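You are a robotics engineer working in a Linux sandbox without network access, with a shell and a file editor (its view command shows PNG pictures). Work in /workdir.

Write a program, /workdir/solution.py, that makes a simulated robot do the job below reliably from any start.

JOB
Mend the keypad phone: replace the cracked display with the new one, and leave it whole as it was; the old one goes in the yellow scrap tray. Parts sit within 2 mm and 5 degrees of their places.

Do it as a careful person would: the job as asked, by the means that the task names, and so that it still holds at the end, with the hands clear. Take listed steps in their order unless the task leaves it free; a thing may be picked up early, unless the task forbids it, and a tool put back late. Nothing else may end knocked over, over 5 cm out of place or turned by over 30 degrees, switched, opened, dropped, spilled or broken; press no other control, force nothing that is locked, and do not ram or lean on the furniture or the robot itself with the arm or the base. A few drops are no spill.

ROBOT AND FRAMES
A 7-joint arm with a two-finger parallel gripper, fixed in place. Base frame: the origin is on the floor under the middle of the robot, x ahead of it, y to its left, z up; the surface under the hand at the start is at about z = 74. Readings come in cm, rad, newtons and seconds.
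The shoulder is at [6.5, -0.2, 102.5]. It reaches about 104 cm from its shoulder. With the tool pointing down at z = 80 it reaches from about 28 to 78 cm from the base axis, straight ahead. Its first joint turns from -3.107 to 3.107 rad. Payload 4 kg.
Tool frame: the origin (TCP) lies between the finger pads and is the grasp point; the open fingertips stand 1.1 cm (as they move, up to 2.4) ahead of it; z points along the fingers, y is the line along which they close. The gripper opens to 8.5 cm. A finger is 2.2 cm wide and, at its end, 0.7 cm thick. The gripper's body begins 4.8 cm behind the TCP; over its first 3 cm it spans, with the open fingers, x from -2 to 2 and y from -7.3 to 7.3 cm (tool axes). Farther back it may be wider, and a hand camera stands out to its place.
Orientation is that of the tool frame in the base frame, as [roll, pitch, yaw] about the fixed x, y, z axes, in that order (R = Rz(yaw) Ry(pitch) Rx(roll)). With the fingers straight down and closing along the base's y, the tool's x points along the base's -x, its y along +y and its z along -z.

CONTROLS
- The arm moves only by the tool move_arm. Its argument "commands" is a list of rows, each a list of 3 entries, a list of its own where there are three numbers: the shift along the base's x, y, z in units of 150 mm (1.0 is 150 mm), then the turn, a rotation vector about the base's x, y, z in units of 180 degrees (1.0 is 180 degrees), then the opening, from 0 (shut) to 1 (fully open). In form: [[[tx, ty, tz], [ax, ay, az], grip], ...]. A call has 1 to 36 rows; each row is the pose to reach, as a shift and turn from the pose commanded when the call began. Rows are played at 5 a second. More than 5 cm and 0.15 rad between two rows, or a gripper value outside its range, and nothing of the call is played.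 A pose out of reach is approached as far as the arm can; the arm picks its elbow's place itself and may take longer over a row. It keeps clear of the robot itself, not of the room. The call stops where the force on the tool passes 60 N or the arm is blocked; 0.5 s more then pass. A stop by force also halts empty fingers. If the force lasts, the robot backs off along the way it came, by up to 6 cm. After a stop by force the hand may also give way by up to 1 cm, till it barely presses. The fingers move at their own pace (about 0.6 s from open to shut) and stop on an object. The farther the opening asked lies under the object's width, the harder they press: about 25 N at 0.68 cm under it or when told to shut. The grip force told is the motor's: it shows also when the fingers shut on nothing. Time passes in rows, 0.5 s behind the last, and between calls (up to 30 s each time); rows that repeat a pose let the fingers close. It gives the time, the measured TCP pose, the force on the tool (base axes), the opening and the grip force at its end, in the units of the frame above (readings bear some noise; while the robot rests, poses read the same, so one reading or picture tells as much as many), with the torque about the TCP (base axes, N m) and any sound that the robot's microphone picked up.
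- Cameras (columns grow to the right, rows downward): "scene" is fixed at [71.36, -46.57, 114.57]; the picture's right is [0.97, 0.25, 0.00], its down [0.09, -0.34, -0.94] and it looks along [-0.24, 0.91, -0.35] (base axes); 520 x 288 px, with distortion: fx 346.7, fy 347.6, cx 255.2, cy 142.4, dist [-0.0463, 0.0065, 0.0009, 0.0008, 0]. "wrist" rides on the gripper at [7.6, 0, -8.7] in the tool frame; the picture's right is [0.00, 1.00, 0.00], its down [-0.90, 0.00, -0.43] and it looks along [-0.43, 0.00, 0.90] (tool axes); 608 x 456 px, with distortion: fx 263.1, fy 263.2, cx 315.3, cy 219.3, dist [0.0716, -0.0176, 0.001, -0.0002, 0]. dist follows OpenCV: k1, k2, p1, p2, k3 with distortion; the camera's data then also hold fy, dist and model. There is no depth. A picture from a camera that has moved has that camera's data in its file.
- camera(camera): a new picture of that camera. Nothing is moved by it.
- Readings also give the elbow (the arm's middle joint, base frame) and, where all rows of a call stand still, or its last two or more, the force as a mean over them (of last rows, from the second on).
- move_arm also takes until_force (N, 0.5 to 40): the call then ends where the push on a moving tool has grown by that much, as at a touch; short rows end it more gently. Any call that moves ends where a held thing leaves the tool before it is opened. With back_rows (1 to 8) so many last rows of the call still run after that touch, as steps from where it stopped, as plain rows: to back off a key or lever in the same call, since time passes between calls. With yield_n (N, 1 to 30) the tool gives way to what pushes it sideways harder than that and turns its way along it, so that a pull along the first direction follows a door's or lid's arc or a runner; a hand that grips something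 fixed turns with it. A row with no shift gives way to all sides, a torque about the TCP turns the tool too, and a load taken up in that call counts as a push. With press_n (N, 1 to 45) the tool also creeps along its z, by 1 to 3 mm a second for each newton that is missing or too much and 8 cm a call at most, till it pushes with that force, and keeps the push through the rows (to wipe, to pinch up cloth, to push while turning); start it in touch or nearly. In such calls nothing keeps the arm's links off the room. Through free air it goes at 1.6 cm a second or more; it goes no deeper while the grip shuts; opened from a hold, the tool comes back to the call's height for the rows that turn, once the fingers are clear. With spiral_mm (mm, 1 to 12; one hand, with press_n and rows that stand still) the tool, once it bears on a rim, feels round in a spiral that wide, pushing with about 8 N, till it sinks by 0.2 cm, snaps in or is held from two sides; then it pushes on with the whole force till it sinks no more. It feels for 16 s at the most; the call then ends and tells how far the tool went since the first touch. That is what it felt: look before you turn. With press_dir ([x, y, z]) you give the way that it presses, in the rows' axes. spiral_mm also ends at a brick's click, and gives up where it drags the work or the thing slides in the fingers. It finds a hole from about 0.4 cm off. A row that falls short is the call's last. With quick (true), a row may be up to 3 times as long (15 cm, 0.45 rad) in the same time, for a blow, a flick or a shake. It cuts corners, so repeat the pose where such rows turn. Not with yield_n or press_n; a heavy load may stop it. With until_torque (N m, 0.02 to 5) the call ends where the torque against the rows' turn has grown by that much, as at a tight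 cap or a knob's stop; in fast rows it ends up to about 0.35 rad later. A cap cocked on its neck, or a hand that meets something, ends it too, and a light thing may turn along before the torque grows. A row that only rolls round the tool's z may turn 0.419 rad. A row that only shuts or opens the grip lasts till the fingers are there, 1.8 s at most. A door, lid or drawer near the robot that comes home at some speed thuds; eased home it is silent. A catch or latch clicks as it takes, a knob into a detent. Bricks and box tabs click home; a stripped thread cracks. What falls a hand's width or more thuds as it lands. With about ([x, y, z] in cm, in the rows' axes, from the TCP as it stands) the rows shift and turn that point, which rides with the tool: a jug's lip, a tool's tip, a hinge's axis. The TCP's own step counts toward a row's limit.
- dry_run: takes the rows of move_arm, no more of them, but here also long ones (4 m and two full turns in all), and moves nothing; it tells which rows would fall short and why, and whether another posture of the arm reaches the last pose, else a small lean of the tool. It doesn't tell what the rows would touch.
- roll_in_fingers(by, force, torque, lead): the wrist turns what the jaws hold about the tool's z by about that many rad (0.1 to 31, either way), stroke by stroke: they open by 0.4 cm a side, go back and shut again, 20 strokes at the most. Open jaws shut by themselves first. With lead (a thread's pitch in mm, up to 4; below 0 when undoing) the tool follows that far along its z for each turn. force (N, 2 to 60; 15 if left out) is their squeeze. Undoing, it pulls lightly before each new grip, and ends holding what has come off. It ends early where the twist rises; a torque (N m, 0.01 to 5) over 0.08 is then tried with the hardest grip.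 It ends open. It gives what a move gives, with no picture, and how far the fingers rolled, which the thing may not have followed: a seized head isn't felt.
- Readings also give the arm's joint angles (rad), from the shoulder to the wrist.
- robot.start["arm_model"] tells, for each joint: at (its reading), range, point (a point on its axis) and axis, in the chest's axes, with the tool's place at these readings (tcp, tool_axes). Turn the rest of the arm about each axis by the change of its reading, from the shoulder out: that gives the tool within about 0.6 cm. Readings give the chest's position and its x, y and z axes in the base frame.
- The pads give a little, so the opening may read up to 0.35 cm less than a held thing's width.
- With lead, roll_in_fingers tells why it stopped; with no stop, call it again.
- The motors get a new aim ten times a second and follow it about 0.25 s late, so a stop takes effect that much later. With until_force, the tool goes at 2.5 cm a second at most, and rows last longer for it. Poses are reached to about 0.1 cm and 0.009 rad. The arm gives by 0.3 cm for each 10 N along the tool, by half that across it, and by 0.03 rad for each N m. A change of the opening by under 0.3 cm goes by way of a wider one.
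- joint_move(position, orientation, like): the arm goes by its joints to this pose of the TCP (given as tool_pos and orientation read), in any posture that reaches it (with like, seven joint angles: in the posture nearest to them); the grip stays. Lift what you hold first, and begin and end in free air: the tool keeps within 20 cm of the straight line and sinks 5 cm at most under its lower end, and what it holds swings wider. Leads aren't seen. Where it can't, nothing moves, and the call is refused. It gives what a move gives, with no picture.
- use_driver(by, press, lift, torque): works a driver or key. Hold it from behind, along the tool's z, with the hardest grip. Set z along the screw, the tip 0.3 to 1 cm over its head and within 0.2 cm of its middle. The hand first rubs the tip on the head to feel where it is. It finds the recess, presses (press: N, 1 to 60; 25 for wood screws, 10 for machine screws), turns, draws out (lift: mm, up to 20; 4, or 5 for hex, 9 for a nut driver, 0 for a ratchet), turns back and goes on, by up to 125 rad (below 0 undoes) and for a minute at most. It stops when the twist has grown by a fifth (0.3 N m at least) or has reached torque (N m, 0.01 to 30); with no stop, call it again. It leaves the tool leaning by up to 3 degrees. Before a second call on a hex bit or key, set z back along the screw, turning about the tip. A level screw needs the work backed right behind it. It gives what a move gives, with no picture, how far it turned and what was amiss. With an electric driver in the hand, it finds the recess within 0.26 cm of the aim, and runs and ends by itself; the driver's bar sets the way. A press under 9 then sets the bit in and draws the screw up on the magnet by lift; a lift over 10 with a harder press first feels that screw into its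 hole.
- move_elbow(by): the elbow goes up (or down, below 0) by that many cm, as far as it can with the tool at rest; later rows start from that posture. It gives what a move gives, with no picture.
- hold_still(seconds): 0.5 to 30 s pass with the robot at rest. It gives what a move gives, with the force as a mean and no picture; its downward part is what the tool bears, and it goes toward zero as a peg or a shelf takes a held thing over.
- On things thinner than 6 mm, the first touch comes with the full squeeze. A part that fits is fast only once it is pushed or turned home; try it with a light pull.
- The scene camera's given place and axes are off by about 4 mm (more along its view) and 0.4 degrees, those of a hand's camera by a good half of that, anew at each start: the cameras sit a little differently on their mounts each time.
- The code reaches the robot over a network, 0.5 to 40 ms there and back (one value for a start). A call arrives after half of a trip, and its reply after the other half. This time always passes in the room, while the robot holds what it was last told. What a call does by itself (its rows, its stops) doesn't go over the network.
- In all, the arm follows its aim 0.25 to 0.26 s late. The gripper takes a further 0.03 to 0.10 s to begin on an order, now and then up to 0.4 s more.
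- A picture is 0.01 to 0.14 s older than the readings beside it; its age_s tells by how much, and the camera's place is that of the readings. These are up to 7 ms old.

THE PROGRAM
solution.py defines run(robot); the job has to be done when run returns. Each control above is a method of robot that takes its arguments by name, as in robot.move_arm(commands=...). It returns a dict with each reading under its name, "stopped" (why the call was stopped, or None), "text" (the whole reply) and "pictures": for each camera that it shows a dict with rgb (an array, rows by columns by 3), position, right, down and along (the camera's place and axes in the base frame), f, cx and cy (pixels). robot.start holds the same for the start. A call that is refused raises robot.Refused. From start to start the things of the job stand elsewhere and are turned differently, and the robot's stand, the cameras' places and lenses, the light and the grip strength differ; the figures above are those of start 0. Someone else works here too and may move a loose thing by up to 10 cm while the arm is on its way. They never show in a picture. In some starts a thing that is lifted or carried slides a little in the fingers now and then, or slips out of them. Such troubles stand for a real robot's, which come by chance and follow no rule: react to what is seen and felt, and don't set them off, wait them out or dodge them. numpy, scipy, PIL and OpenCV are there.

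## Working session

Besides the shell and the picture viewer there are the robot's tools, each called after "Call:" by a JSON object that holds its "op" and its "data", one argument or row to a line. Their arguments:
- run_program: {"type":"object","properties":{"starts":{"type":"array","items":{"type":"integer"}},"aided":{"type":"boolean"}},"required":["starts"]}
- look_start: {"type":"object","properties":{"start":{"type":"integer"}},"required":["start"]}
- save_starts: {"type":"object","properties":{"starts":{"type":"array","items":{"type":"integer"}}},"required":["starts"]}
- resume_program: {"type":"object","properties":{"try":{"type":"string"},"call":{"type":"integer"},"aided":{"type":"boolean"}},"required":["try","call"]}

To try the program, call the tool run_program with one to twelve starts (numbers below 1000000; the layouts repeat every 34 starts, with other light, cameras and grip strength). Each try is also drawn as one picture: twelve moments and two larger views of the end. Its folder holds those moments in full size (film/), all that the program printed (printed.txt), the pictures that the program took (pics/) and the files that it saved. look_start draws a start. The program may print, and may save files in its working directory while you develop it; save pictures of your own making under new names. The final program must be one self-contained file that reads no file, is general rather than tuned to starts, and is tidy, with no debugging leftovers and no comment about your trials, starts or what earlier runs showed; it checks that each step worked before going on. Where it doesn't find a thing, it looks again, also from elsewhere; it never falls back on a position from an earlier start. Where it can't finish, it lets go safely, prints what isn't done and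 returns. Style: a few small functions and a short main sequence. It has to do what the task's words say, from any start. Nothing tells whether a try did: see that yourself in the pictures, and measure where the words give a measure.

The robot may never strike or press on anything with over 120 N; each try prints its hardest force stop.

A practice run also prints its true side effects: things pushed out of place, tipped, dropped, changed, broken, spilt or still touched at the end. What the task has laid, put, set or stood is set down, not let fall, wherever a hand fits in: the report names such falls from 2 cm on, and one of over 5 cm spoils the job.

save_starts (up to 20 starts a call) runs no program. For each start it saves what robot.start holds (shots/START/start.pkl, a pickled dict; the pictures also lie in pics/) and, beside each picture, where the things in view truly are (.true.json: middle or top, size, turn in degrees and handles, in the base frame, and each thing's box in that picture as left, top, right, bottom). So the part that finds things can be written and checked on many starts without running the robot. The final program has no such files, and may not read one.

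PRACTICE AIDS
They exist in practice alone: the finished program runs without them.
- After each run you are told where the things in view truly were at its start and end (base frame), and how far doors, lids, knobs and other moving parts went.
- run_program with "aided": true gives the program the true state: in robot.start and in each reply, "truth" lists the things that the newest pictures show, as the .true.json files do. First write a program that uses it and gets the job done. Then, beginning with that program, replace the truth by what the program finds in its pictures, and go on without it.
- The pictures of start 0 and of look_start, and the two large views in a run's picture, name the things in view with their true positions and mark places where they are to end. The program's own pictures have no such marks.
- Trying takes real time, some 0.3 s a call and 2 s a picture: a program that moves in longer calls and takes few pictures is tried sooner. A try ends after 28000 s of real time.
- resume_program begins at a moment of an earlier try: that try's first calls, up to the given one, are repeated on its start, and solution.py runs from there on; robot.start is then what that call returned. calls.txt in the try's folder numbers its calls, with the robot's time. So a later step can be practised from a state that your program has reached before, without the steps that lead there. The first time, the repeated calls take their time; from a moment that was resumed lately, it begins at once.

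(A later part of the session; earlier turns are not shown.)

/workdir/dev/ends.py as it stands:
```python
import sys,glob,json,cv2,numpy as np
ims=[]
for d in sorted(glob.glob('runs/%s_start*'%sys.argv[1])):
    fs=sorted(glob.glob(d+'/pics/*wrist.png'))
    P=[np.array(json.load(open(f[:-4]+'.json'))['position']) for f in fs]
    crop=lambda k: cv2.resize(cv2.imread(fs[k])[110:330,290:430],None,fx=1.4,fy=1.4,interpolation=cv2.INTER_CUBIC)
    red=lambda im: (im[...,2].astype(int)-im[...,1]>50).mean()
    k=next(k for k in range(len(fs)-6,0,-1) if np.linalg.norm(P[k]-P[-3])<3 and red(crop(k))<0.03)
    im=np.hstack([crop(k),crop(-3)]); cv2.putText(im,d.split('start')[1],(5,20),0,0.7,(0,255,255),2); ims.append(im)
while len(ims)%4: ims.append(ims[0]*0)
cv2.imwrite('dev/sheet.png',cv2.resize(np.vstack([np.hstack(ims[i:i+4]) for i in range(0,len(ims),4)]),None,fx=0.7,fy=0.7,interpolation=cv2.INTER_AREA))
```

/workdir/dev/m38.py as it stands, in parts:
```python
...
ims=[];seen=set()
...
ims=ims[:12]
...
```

Call:
{"op": "run_program", "data": {
  "starts": [154,155,156,157,158,159,160,161,162,163,164,165]
}}

```text
start 154: the program ran to its end; ended at 487 s after 365 calls; force stops 0; side effects: none; picture: runs/034_start154/film.png
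truly, at the start (base frame, cm): new display middle [38.0, 80.2, 75.5], turned -59.0 degrees; phone keypad middle [38.3, 58.1, 78.1], turned -45.0 degrees; red front shell middle [40.3, 60.1, 77.9], turned -45.0 degrees; cracked display middle [42.0, 61.8, 78.0], turned -45.0 degrees; scrap top [67.9, 32.5, 74.4], turned -45.0 degrees
truly, at the end (base frame, cm): new display middle [42.0, 61.7, 78.0], turned -45.0 degrees; phone keypad middle [38.3, 58.1, 78.1], turned -45.0 degrees; display retainer middle [42.0, 61.8, 77.9], turned -45.0 degrees; red front shell middle [40.3, 60.1, 77.9], turned -45.0 degrees; cracked display middle [67.9, 32.6, 74.6], turned -45.0 degrees; scrap top [67.9, 32.5, 74.4], turned -45.0 degrees; clamped keypad phone middle [40.2, 60.0, 76.0], turned -45.0 degrees; display rest middle [38.0, 80.2, 74.6], turned -59.0 degrees; repair leaflet middle [68.0, 67.4, 87.3], turned -45.0 degrees; purple test plug middle [15.5, 74.0, 74.5], turned 45.0 degrees; blue test plug middle [12.5, 72.1, 74.6], turned 45.0 degrees; yellow test plug middle [10.4, 69.2, 74.6], turned 45.0 degrees; test speaker middle [17.0, 87.0, 78.5], turned -45.0 degrees; yellow scrap tray middle [67.9, 32.5, 75.2], turned -45.0 degrees
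The phone is mended.

start 155: the program ran to its end; ended at 400 s after 337 calls; force stops 0; side effects: none; picture: runs/034_start155/film.png
truly, at the start (base frame, cm): new display middle [17.6, 61.5, 75.5], turned -22.0 degrees; phone keypad middle [31.3, 51.1, 78.1], turned -45.0 degrees; red front shell middle [33.2, 53.0, 77.9], turned -45.0 degrees; cracked display middle [34.9, 54.7, 78.0], turned -45.0 degrees; scrap top [60.8, 25.5, 74.4], turned -45.0 degrees; clamped keypad phone middle [33.2, 53.0, 76.0], turned -45.0 degrees; display rest middle [17.6, 61.5, 74.6], turned -22.0 degrees
truly, at the end (base frame, cm): new display middle [34.9, 54.7, 78.0], turned -45.0 degrees; phone keypad middle [31.3, 51.0, 78.1], turned -45.0 degrees; display retainer middle [34.9, 54.7, 77.9], turned -45.0 degrees; red front shell middle [33.2, 53.0, 77.9], turned -45.0 degrees; cracked display middle [61.2, 24.8, 74.6], turned -42.0 degrees; scrap top [60.8, 25.5, 74.4], turned -45.0 degrees; clamped keypad phone middle [33.2, 53.0, 76.0], turned -45.0 degrees; display rest middle [17.6, 61.5, 74.6], turned -22.0 degrees; repair leaflet middle [60.0, 61.2, 87.3], turned -44.0 degrees; purple test plug middle [8.4, 67.0, 74.5], turned 45.0 degrees; blue test plug middle [5.4, 65.0, 74.6], turned 45.0 degrees; yellow test plug middle [3.3, 62.2, 74.6], turned 45.0 degrees; test speaker middle [9.9, 79.9, 78.5], turned -45.0 degrees; stock carton of wick middle [45.2, 89.9, 78.2], turned -47.0 degrees; yellow scrap tray middle [60.8, 25.5, 75.2], turned -45.0 degrees; stock carton of fuses middle [40.5, 94.5, 77.3], turned -41.0 degrees
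Mishap: the hand was stopped in row 1: the held thing left the tool
The phone is mended.

start 156: the program ran to its end; ended at 507 s after 424 calls; force stops 0; side effects: none; picture: runs/034_start156/film.png
truly, at the start (base frame, cm): new display middle [17.7, 53.9, 75.5], turned -17.0 degrees; phone keypad middle [31.2, 44.0, 78.1], turned -45.0 degrees; red front shell middle [33.2, 46.0, 77.9], turned -45.0 degrees; cracked display middle [34.9, 47.7, 78.0], turned -45.0 degrees; scrap top [60.8, 18.4, 74.4], turned -45.0 degrees; yellow scrap tray middle [60.8, 18.4, 75.2], turned -45.0 degrees
truly, at the end (base frame, cm): new display middle [34.9, 47.6, 78.0], turned -45.0 degrees; phone keypad middle [31.3, 44.0, 78.1], turned -45.0 degrees; red front shell middle [33.2, 46.0, 77.9], turned -45.0 degrees; cracked display middle [61.1, 18.5, 74.6], turned -45.0 degrees; scrap top [60.8, 18.4, 74.4], turned -45.0 degrees; clamped keypad phone middle [33.2, 45.9, 76.0], turned -45.0 degrees; display rest middle [17.7, 53.9, 74.6], turned -17.0 degrees; repair leaflet middle [56.1, 55.7, 87.3], turned -54.0 degrees; purple test plug middle [8.4, 59.9, 74.5], turned 45.0 degrees; blue test plug middle [5.4, 57.9, 74.6], turned 45.0 degrees; yellow test plug middle [3.3, 55.1, 74.6], turned 45.0 degrees; test speaker middle [9.9, 72.8, 78.5], turned -45.0 degrees; stock carton of wick middle [45.2, 82.8, 78.2], turned -47.0 degrees; yellow scrap tray middle [60.8, 18.4, 75.2], turned -45.0 degrees; stock carton of fuses middle [40.5, 87.5, 77.3], turned -41.0 degrees
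The phone is mended.

start 157: the program ran to its end; ended at 420 s after 350 calls; force stops 0; side effects: none; picture: runs/034_start157/film.png
truly, at the start (base frame, cm): new display middle [19.8, 65.2, 75.5], turned -34.0 degrees; phone keypad middle [34.8, 61.7, 78.1], turned -45.0 degrees; red front shell middle [36.8, 63.6, 77.9], turned -45.0 degrees; cracked display middle [38.5, 65.3, 78.0], turned -45.0 degrees; scrap top [64.3, 36.1, 74.4], turned -45.0 degrees; clamped keypad phone middle [36.7, 63.6, 76.0], turned -45.0 degrees; display rest middle [19.8, 65.2, 74.6], turned -34.0 degrees
truly, at the end (base frame, cm): new display middle [38.5, 65.3, 78.0], turned -45.0 degrees; phone keypad middle [34.8, 61.7, 78.1], turned -45.0 degrees; display retainer middle [38.5, 65.3, 77.9], turned -45.0 degrees; red front shell middle [36.8, 63.6, 77.9], turned -45.0 degrees; cracked display middle [64.4, 36.0, 74.6], turned -45.0 degrees; scrap top [64.3, 36.1, 74.4], turned -45.0 degrees; clamped keypad phone middle [36.7, 63.6, 76.0], turned -45.0 degrees; display rest middle [19.8, 65.2, 74.6], turned -34.0 degrees; repair leaflet middle [63.0, 67.4, 87.3], turned -49.0 degrees; purple test plug middle [12.0, 77.6, 74.5], turned 45.0 degrees; blue test plug middle [9.0, 75.6, 74.6], turned 45.0 degrees; yellow test plug middle [6.9, 72.8, 74.6], turned 45.0 degrees; test speaker middle [13.4, 90.5, 78.5], turned -45.0 degrees; stock carton of wick middle [48.7, 100.5, 78.2], turned -47.0 degrees; yellow scrap tray middle [64.3, 36.1, 75.2], turned -45.0 degrees; stock carton of fuses middle [44.1, 105.1, 77.3], turned -41.0 degrees
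Mishap: the hand was stopped in row 3: the held thing left the tool
The phone is mended.

start 158: the program ran to its end; ended at 463 s after 369 calls; force stops 0; side effects: none; picture: runs/034_start158/film.png
truly, at the start (base frame, cm): new display middle [28.9, 74.9, 75.5], turned -10.0 degrees; phone keypad middle [34.8, 54.6, 78.1], turned -45.0 degrees; red front shell middle [36.8, 56.6, 77.9], turned -45.0 degrees; cracked display middle [38.5, 58.3, 78.0], turned -45.0 degrees; scrap top [64.3, 29.0, 74.4], turned -45.0 degrees; clamped keypad phone middle [36.7, 56.5, 76.0], turned -45.0 degrees
truly, at the end (base frame, cm): new display middle [38.5, 58.2, 78.0], turned -45.0 degrees; phone keypad middle [34.8, 54.6, 78.1], turned -45.0 degrees; display retainer middle [38.5, 58.3, 77.9], turned -45.0 degrees; red front shell middle [36.8, 56.6, 77.9], turned -45.0 degrees; cracked display middle [64.4, 28.8, 74.6], turned -45.0 degrees; scrap top [64.3, 29.0, 74.4], turned -45.0 degrees; clamped keypad phone middle [36.7, 56.5, 76.0], turned -45.0 degrees; display rest middle [28.9, 74.9, 74.6], turned -10.0 degrees; repair leaflet middle [67.8, 60.5, 87.3], turned -48.0 degrees; purple test plug middle [12.0, 70.5, 74.5], turned 45.0 degrees; blue test plug middle [9.0, 68.5, 74.6], turned 45.0 degrees; yellow test plug middle [6.9, 65.7, 74.6], turned 45.0 degrees; test speaker middle [13.4, 83.4, 78.5], turned -45.0 degrees; stock carton of wick middle [48.7, 93.4, 78.2], turned -47.0 degrees; yellow scrap tray middle [64.3, 29.0, 75.2], turned -45.0 degrees; stock carton of fuses middle [44.1, 98.1, 77.3], turned -41.0 degrees
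The phone is mended.

start 159: the program ran to its end; ended at 437 s after 356 calls; force stops 0; side effects: none; picture: runs/034_start159/film.png
truly, at the start (base frame, cm): new display middle [36.5, 52.7, 75.5], turned -39.0 degrees; phone keypad middle [48.9, 47.5, 78.1], turned -45.0 degrees; red front shell middle [50.9, 49.5, 77.9], turned -45.0 degrees; cracked display middle [52.6, 51.2, 78.0], turned -45.0 degrees; scrap top [78.5, 21.9, 74.4], turned -45.0 degrees
truly, at the end (base frame, cm): new display middle [52.6, 51.2, 78.0], turned -45.0 degrees; phone keypad middle [48.9, 47.5, 78.1], turned -45.0 degrees; red front shell middle [50.9, 49.5, 77.9], turned -45.0 degrees; cracked display middle [78.6, 22.1, 74.6], turned -45.0 degrees; scrap top [78.5, 21.9, 74.4], turned -45.0 degrees; clamped keypad phone middle [50.8, 49.4, 76.0], turned -45.0 degrees; display rest middle [36.5, 52.7, 74.6], turned -39.0 degrees; repair leaflet middle [74.8, 60.3, 87.3], turned -42.0 degrees; purple test plug middle [26.1, 63.4, 74.5], turned 45.0 degrees; blue test plug middle [23.1, 61.4, 74.6], turned 45.0 degrees; yellow test plug middle [21.0, 58.6, 74.6], turned 45.0 degrees; test speaker middle [27.6, 76.4, 78.5], turned -45.0 degrees; yellow scrap tray middle [78.5, 21.9, 75.2], turned -45.0 degrees
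The phone is mended.

start 160: the program ran to its end; ended at 418 s after 347 calls; force stops 0; side effects: none; picture: runs/034_start160/film.png
truly, at the start (base frame, cm): new display middle [21.6, 53.4, 75.5], turned -37.0 degrees; phone keypad middle [34.8, 47.5, 78.1], turned -45.0 degrees; red front shell middle [36.8, 49.5, 77.9], turned -45.0 degrees; cracked display middle [38.5, 51.2, 78.0], turned -45.0 degrees; scrap top [64.3, 21.9, 74.4], turned -45.0 degrees; display rest middle [21.6, 53.4, 74.6], turned -37.0 degrees; yellow test plug middle [6.8, 58.6, 74.6], turned 45.0 degrees; blue test plug middle [9.0, 61.4, 74.6], turned 45.0 degrees; purple test plug middle [11.9, 63.4, 74.5], turned 45.0 degrees; clamped keypad phone middle [36.7, 49.4, 76.0], turned -45.0 degrees; test speaker middle [13.4, 76.4, 78.5], turned -45.0 degrees
truly, at the end (base frame, cm): new display middle [38.5, 51.2, 78.0], turned -45.0 degrees; phone keypad middle [34.8, 47.5, 78.1], turned -45.0 degrees; red front shell middle [36.8, 49.5, 77.9], turned -45.0 degrees; cracked display middle [64.3, 21.9, 74.6], turned -45.0 degrees; scrap top [64.3, 21.9, 74.4], turned -45.0 degrees; clamped keypad phone middle [36.7, 49.4, 76.0], turned -45.0 degrees; display rest middle [21.6, 53.4, 74.6], turned -37.0 degrees; repair leaflet middle [65.6, 58.4, 87.3], turned -45.0 degrees; purple test plug middle [11.9, 63.4, 74.5], turned 45.0 degrees; blue test plug middle [9.0, 61.4, 74.6], turned 45.0 degrees; yellow test plug middle [6.8, 58.6, 74.6], turned 45.0 degrees; test speaker middle [13.4, 76.4, 78.5], turned -45.0 degrees; stock carton of wick middle [48.7, 86.3, 78.2], turned -47.0 degrees; yellow scrap tray middle [64.3, 21.9, 75.2], turned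 -45.0 degrees; stock carton of fuses middle [44.0, 91.0, 77.3], turned -41.0 degrees
The phone is mended.

start 161: the program ran to its end; ended at 448 s after 360 calls; force stops 0; side effects: none; picture: runs/034_start161/film.png
truly, at the start (base frame, cm): new display middle [21.7, 65.8, 75.5], turned -76.0 degrees; phone keypad middle [27.7, 47.5, 78.1], turned -45.0 degrees; display retainer middle [31.4, 51.2, 77.9], turned -45.0 degrees; red front shell middle [29.7, 49.5, 77.9], turned -45.0 degrees; cracked display middle [31.4, 51.2, 78.0], turned -45.0 degrees; scrap top [57.3, 21.9, 74.4], turned -45.0 degrees; clamped keypad phone middle [29.6, 49.4, 76.0], turned -45.0 degrees; repair leaflet middle [58.8, 54.7, 87.3], turned -40.0 degrees; yellow scrap tray middle [57.3, 21.9, 75.2], turned -45.0 degrees; display rest middle [21.7, 65.8, 74.6], turned -76.0 degrees
truly, at the end (base frame, cm): new display middle [31.4, 51.2, 78.0], turned -45.0 degrees; phone keypad middle [27.7, 47.5, 78.1], turned -45.0 degrees; display retainer middle [31.4, 51.2, 77.9], turned -45.0 degrees; red front shell middle [29.7, 49.5, 77.9], turned -45.0 degrees; cracked display middle [57.4, 21.9, 74.6], turned -45.0 degrees; scrap top [57.2, 21.9, 74.4], turned -45.0 degrees; clamped keypad phone middle [29.6, 49.4, 76.0], turned -45.0 degrees; display rest middle [21.7, 65.8, 74.6], turned -76.0 degrees; repair leaflet middle [58.8, 54.7, 87.3], turned -40.0 degrees; purple test plug middle [4.9, 63.4, 74.5], turned 45.0 degrees; blue test plug middle [1.9, 61.4, 74.6], turned 45.0 degrees; yellow test plug middle [-0.2, 58.6, 74.6], turned 45.0 degrees; test speaker middle [6.3, 76.4, 78.5], turned -45.0 degrees; yellow scrap tray middle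 [57.2, 21.9, 75.2], turned -45.0 degrees
The phone is mended.

start 162: the program ran to its end; ended at 419 s after 343 calls; force stops 0; side effects: none; picture: runs/034_start162/film.png
truly, at the start (base frame, cm): new display middle [32.9, 61.7, 75.5], turned -80.0 degrees; phone keypad middle [38.3, 44.0, 78.1], turned -45.0 degrees; red front shell middle [40.3, 46.0, 77.9], turned -45.0 degrees; cracked display middle [42.0, 47.7, 78.0], turned -45.0 degrees; scrap top [67.9, 18.4, 74.4], turned -45.0 degrees; clamped keypad phone middle [40.2, 45.9, 76.0], turned -45.0 degrees; yellow test plug middle [10.4, 55.1, 74.6], turned 45.0 degrees; display rest middle [32.9, 61.7, 74.6], turned -80.0 degrees; purple test plug middle [15.5, 59.9, 74.5], turned 45.0 degrees; blue test plug middle [12.5, 57.9, 74.6], turned 45.0 degrees
truly, at the end (base frame, cm): new display middle [42.0, 47.7, 78.0], turned -45.0 degrees; phone keypad middle [38.3, 44.0, 78.1], turned -45.0 degrees; red front shell middle [40.3, 46.0, 77.9], turned -45.0 degrees; cracked display middle [68.0, 18.4, 74.6], turned -45.0 degrees; scrap top [67.9, 18.4, 74.4], turned -45.0 degrees; clamped keypad phone middle [40.2, 45.9, 76.0], turned -45.0 degrees; display rest middle [32.9, 61.7, 74.6], turned -80.0 degrees; repair leaflet middle [67.5, 54.4, 87.3], turned -45.0 degrees; purple test plug middle [15.5, 59.9, 74.5], turned 45.0 degrees; blue test plug middle [12.5, 57.9, 74.6], turned 45.0 degrees; yellow test plug middle [10.4, 55.1, 74.6], turned 45.0 degrees; test speaker middle [17.0, 72.8, 78.5], turned -45.0 degrees; yellow scrap tray middle [67.9, 18.4, 75.2], turned -45.0 degrees
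The phone is mended.

start 163: the program ran to its end; ended at 439 s after 357 calls; force stops 0; side effects: none; picture: runs/034_start163/film.png
truly, at the start (base frame, cm): new display middle [31.9, 64.6, 75.5], turned -46.0 degrees; phone keypad middle [38.3, 51.1, 78.1], turned -45.0 degrees; red front shell middle [40.3, 53.0, 77.9], turned -45.0 degrees; cracked display middle [42.0, 54.7, 78.0], turned -45.0 degrees; scrap top [67.9, 25.5, 74.4], turned -45.0 degrees; clamped keypad phone middle [40.2, 53.0, 76.0], turned -45.0 degrees
truly, at the end (base frame, cm): new display middle [42.0, 54.7, 78.0], turned -45.0 degrees; phone keypad middle [38.3, 51.1, 78.1], turned -45.0 degrees; red front shell middle [40.3, 53.0, 77.9], turned -45.0 degrees; cracked display middle [68.9, 24.5, 74.6], turned -46.0 degrees; scrap top [67.9, 25.5, 74.4], turned -45.0 degrees; clamped keypad phone middle [40.2, 53.0, 76.0], turned -45.0 degrees; display rest middle [31.9, 64.6, 74.6], turned -46.0 degrees; repair leaflet middle [63.2, 59.5, 87.3], turned -43.0 degrees; purple test plug middle [15.5, 67.0, 74.5], turned 45.0 degrees; blue test plug middle [12.5, 65.0, 74.6], turned 45.0 degrees; yellow test plug middle [10.4, 62.2, 74.6], turned 45.0 degrees; test speaker middle [17.0, 79.9, 78.5], turned -45.0 degrees; stock carton of wick middle [52.2, 89.9, 78.2], turned -47.0 degrees; yellow scrap tray middle [67.9, 25.5, 75.2], turned -45.0 degrees; stock carton of fuses middle [47.6, 94.5, 77.3], turned -41.0 degrees
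The phone is mended.

start 164: the program ran to its end; ended at 449 s after 368 calls; force stops 0; side effects: none; picture: runs/034_start164/film.png
truly, at the start (base frame, cm): new display middle [34.9, 54.8, 75.5], turned -41.0 degrees; phone keypad middle [45.4, 44.0, 78.1], turned -45.0 degrees; display retainer middle [49.1, 47.7, 77.9], turned -45.0 degrees; red front shell middle [47.4, 46.0, 77.9], turned -45.0 degrees; cracked display middle [49.1, 47.7, 78.0], turned -45.0 degrees; scrap top [74.9, 18.4, 74.4], turned -45.0 degrees; yellow scrap tray middle [74.9, 18.4, 75.2], turned -45.0 degrees
truly, at the end (base frame, cm): new display middle [49.1, 47.6, 78.0], turned -45.0 degrees; phone keypad middle [45.4, 44.0, 78.1], turned -45.0 degrees; red front shell middle [47.4, 46.0, 77.9], turned -45.0 degrees; cracked display middle [75.2, 18.6, 74.6], turned -45.0 degrees; scrap top [75.0, 18.4, 74.4], turned -45.0 degrees; clamped keypad phone middle [47.3, 45.9, 76.0], turned -45.0 degrees; display rest middle [34.9, 54.8, 74.6], turned -41.0 degrees; repair leaflet middle [74.4, 51.7, 87.3], turned -39.0 degrees; purple test plug middle [22.5, 59.9, 74.5], turned 45.0 degrees; blue test plug middle [19.6, 57.9, 74.6], turned 45.0 degrees; yellow test plug middle [17.5, 55.1, 74.6], turned 45.0 degrees; test speaker middle [24.0, 72.8, 78.5], turned -45.0 degrees; stock carton of wick middle [59.3, 82.8, 78.2], turned -47.0 degrees; yellow scrap tray middle [75.0, 18.4, 75.2], turned -45.0 degrees; stock carton of fuses middle [54.6, 87.5, 77.3], turned -41.0 degrees
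The phone is mended.

start 165: the program ran to its end; ended at 501 s after 415 calls; force stops 0; side effects: none; picture: runs/034_start165/film.png
truly, at the start (base frame, cm): new display middle [18.1, 57.4, 75.5], turned -23.0 degrees; phone keypad middle [27.7, 47.5, 78.1], turned -45.0 degrees; red front shell middle [29.7, 49.5, 77.9], turned -45.0 degrees; cracked display middle [31.4, 51.2, 78.0], turned -45.0 degrees; scrap top [57.3, 21.9, 74.4], turned -45.0 degrees; yellow test plug middle [-0.2, 58.6, 74.6], turned 45.0 degrees; blue test plug middle [1.9, 61.4, 74.6], turned 45.0 degrees; purple test plug middle [4.9, 63.4, 74.5], turned 45.0 degrees; display rest middle [18.1, 57.4, 74.6], turned -23.0 degrees; clamped keypad phone middle [29.6, 49.4, 76.0], turned -45.0 degrees; test speaker middle [6.3, 76.4, 78.5], turned -45.0 degrees
truly, at the end (base frame, cm): new display middle [31.4, 51.2, 78.0], turned -45.0 degrees; phone keypad middle [27.7, 47.5, 78.1], turned -45.0 degrees; display retainer middle [31.4, 51.2, 77.9], turned -45.0 degrees; red front shell middle [29.7, 49.5, 77.9], turned -45.0 degrees; cracked display middle [57.2, 22.0, 74.6], turned -45.0 degrees; scrap top [57.3, 22.0, 74.4], turned -45.0 degrees; clamped keypad phone middle [29.6, 49.4, 76.0], turned -45.0 degrees; display rest middle [18.1, 57.4, 74.6], turned -23.0 degrees; repair leaflet middle [53.7, 60.1, 87.3], turned -41.0 degrees; purple test plug middle [4.9, 63.4, 74.5], turned 45.0 degrees; blue test plug middle [1.9, 61.4, 74.6], turned 45.0 degrees; yellow test plug middle [-0.2, 58.6, 74.6], turned 45.0 degrees; test speaker middle [6.3, 76.4, 78.5], turned -45.0 degrees; yellow scrap tray middle [57.3, 22.0, 75.2], turned -45.0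 degrees
The phone is mended.
```

```bash
cd /workdir; python dev/ends.py 034; cat > dev/seq.py <<'E'
# compact sequence of a try: number of move calls between pictures
import sys,re
for d in sys.argv[1:]:
    out=[];n=0
    for l in open(d+'/calls.txt'):
        k,t,_,c=l.split()[:4]
        if c=='camera': out.append('%d'%n); n=0
        else: n+=1
    print(d.split('/')[-1],' '.join(out),n)
E
python dev/seq.py runs/034_start{160,155,157,156,165,163,154}
```

```text
034_start160 0 0 3 2 2 2 2 2 2 5 12 2 2 2 2 2 5 14 2 2 2 4 11 2 2 2 2 2 4 6 7 2 2 2 2 2 5 6 17 2 2 2 6 12 26 2 7 20 2 2 2 4 6 27 2 3 17
034_start155 0 0 3 2 2 2 2 2 2 4 12 2 2 2 2 2 6 18 2 2 2 4 12 2 2 2 2 2 4 9 2 2 2 2 2 4 6 17 2 2 2 5 7 22 2 7 20 2 2 3 4 7 23 2 4 19
034_start157 0 0 3 2 2 2 2 2 2 5 12 2 2 2 2 2 5 14 2 2 2 6 13 2 2 2 2 2 2 2 6 6 7 2 2 2 2 2 4 8 12 2 2 2 5 6 22 2 4 22 2 2 2 5 7 30 2 3 19
034_start156 0 0 3 2 2 2 2 2 2 7 11 2 2 2 2 2 6 12 3 2 2 6 13 3 3 2 2 2 2 2 4 8 7 2 2 2 2 3 4 8 21 2 2 2 4 6 18 2 4 11 2 2 2 8 6 27 2 3 20 2 2 2 5 10 24 2 5 16
034_start165 0 0 3 2 2 2 2 2 2 5 11 2 2 2 2 2 5 16 2 2 2 4 11 3 2 2 2 2 5 7 7 2 2 2 2 3 5 9 17 2 2 2 6 6 19 2 5 11 2 2 3 4 11 23 2 3 19 2 2 3 6 7 27 2 5 17
034_start163 0 0 3 2 2 2 2 2 2 5 12 2 2 2 2 2 7 15 3 2 2 5 13 2 2 2 2 2 7 6 6 2 2 2 2 2 5 7 18 2 2 2 6 8 22 2 8 21 2 2 2 4 8 27 2 3 20
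034_start154 0 0 3 2 2 2 2 2 2 6 12 2 2 2 2 2 2 2 5 19 2 2 2 4 13 2 2 2 2 2 4 7 7 2 2 2 2 2 7 10 21 2 2 2 5 6 24 2 4 23 2 2 2 4 6 27 2 3 19
```

View /workdir/dev/sheet.png

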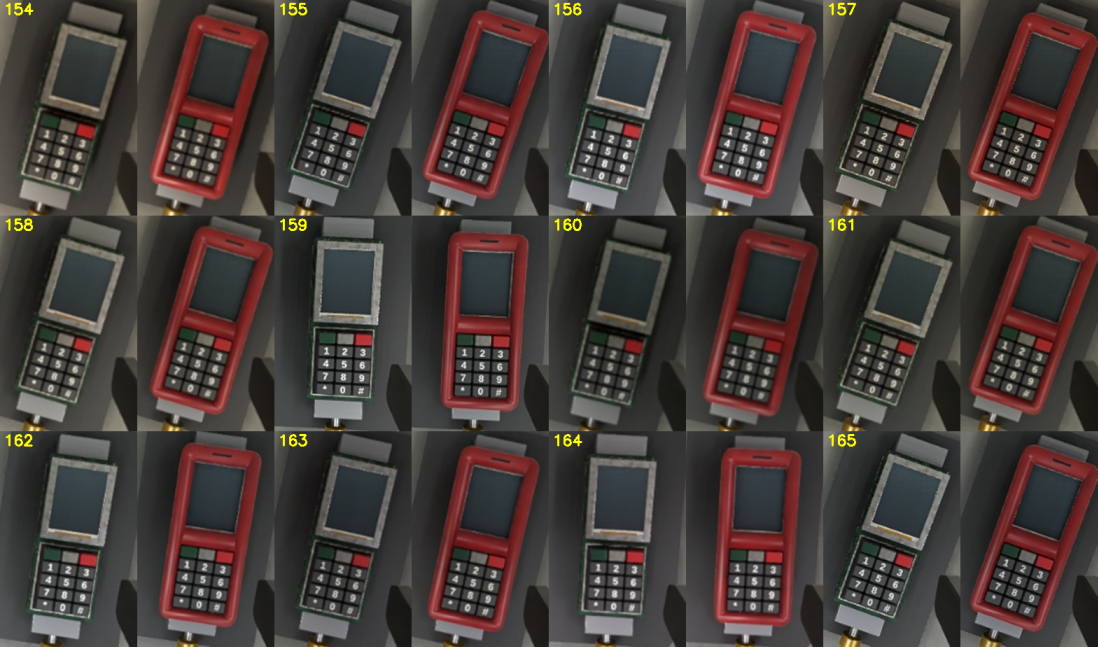

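```bash
cd /workdir; cat > dev/strip.py <<'E'
import glob,cv2,numpy as np,sys
rows=[]
for a in sys.argv[1:]:
    d,k=a.split(':'); k=int(k)
    fs=sorted(glob.glob('runs/%s/pics/*wrist.png'%d)); ims=[]
    for f in fs[k:k+6]:
        im=cv2.resize(cv2.imread(f),None,fx=0.4,fy=0.4,interpolation=cv2.INTER_AREA); cv2.putText(im,d.split('start')[1]+' '+f.split('/')[-1][:3],(5,20),0,0.6,(0,255,255),2); ims.append(im)
    rows.append(np.hstack(ims))
cv2.imwrite('dev/z1.png',np.vstack(rows))
E
python dev/strip.py 034_start155:26 034_start157:20 034_start156:44 034_start165:44
```

```text
(no output)
```

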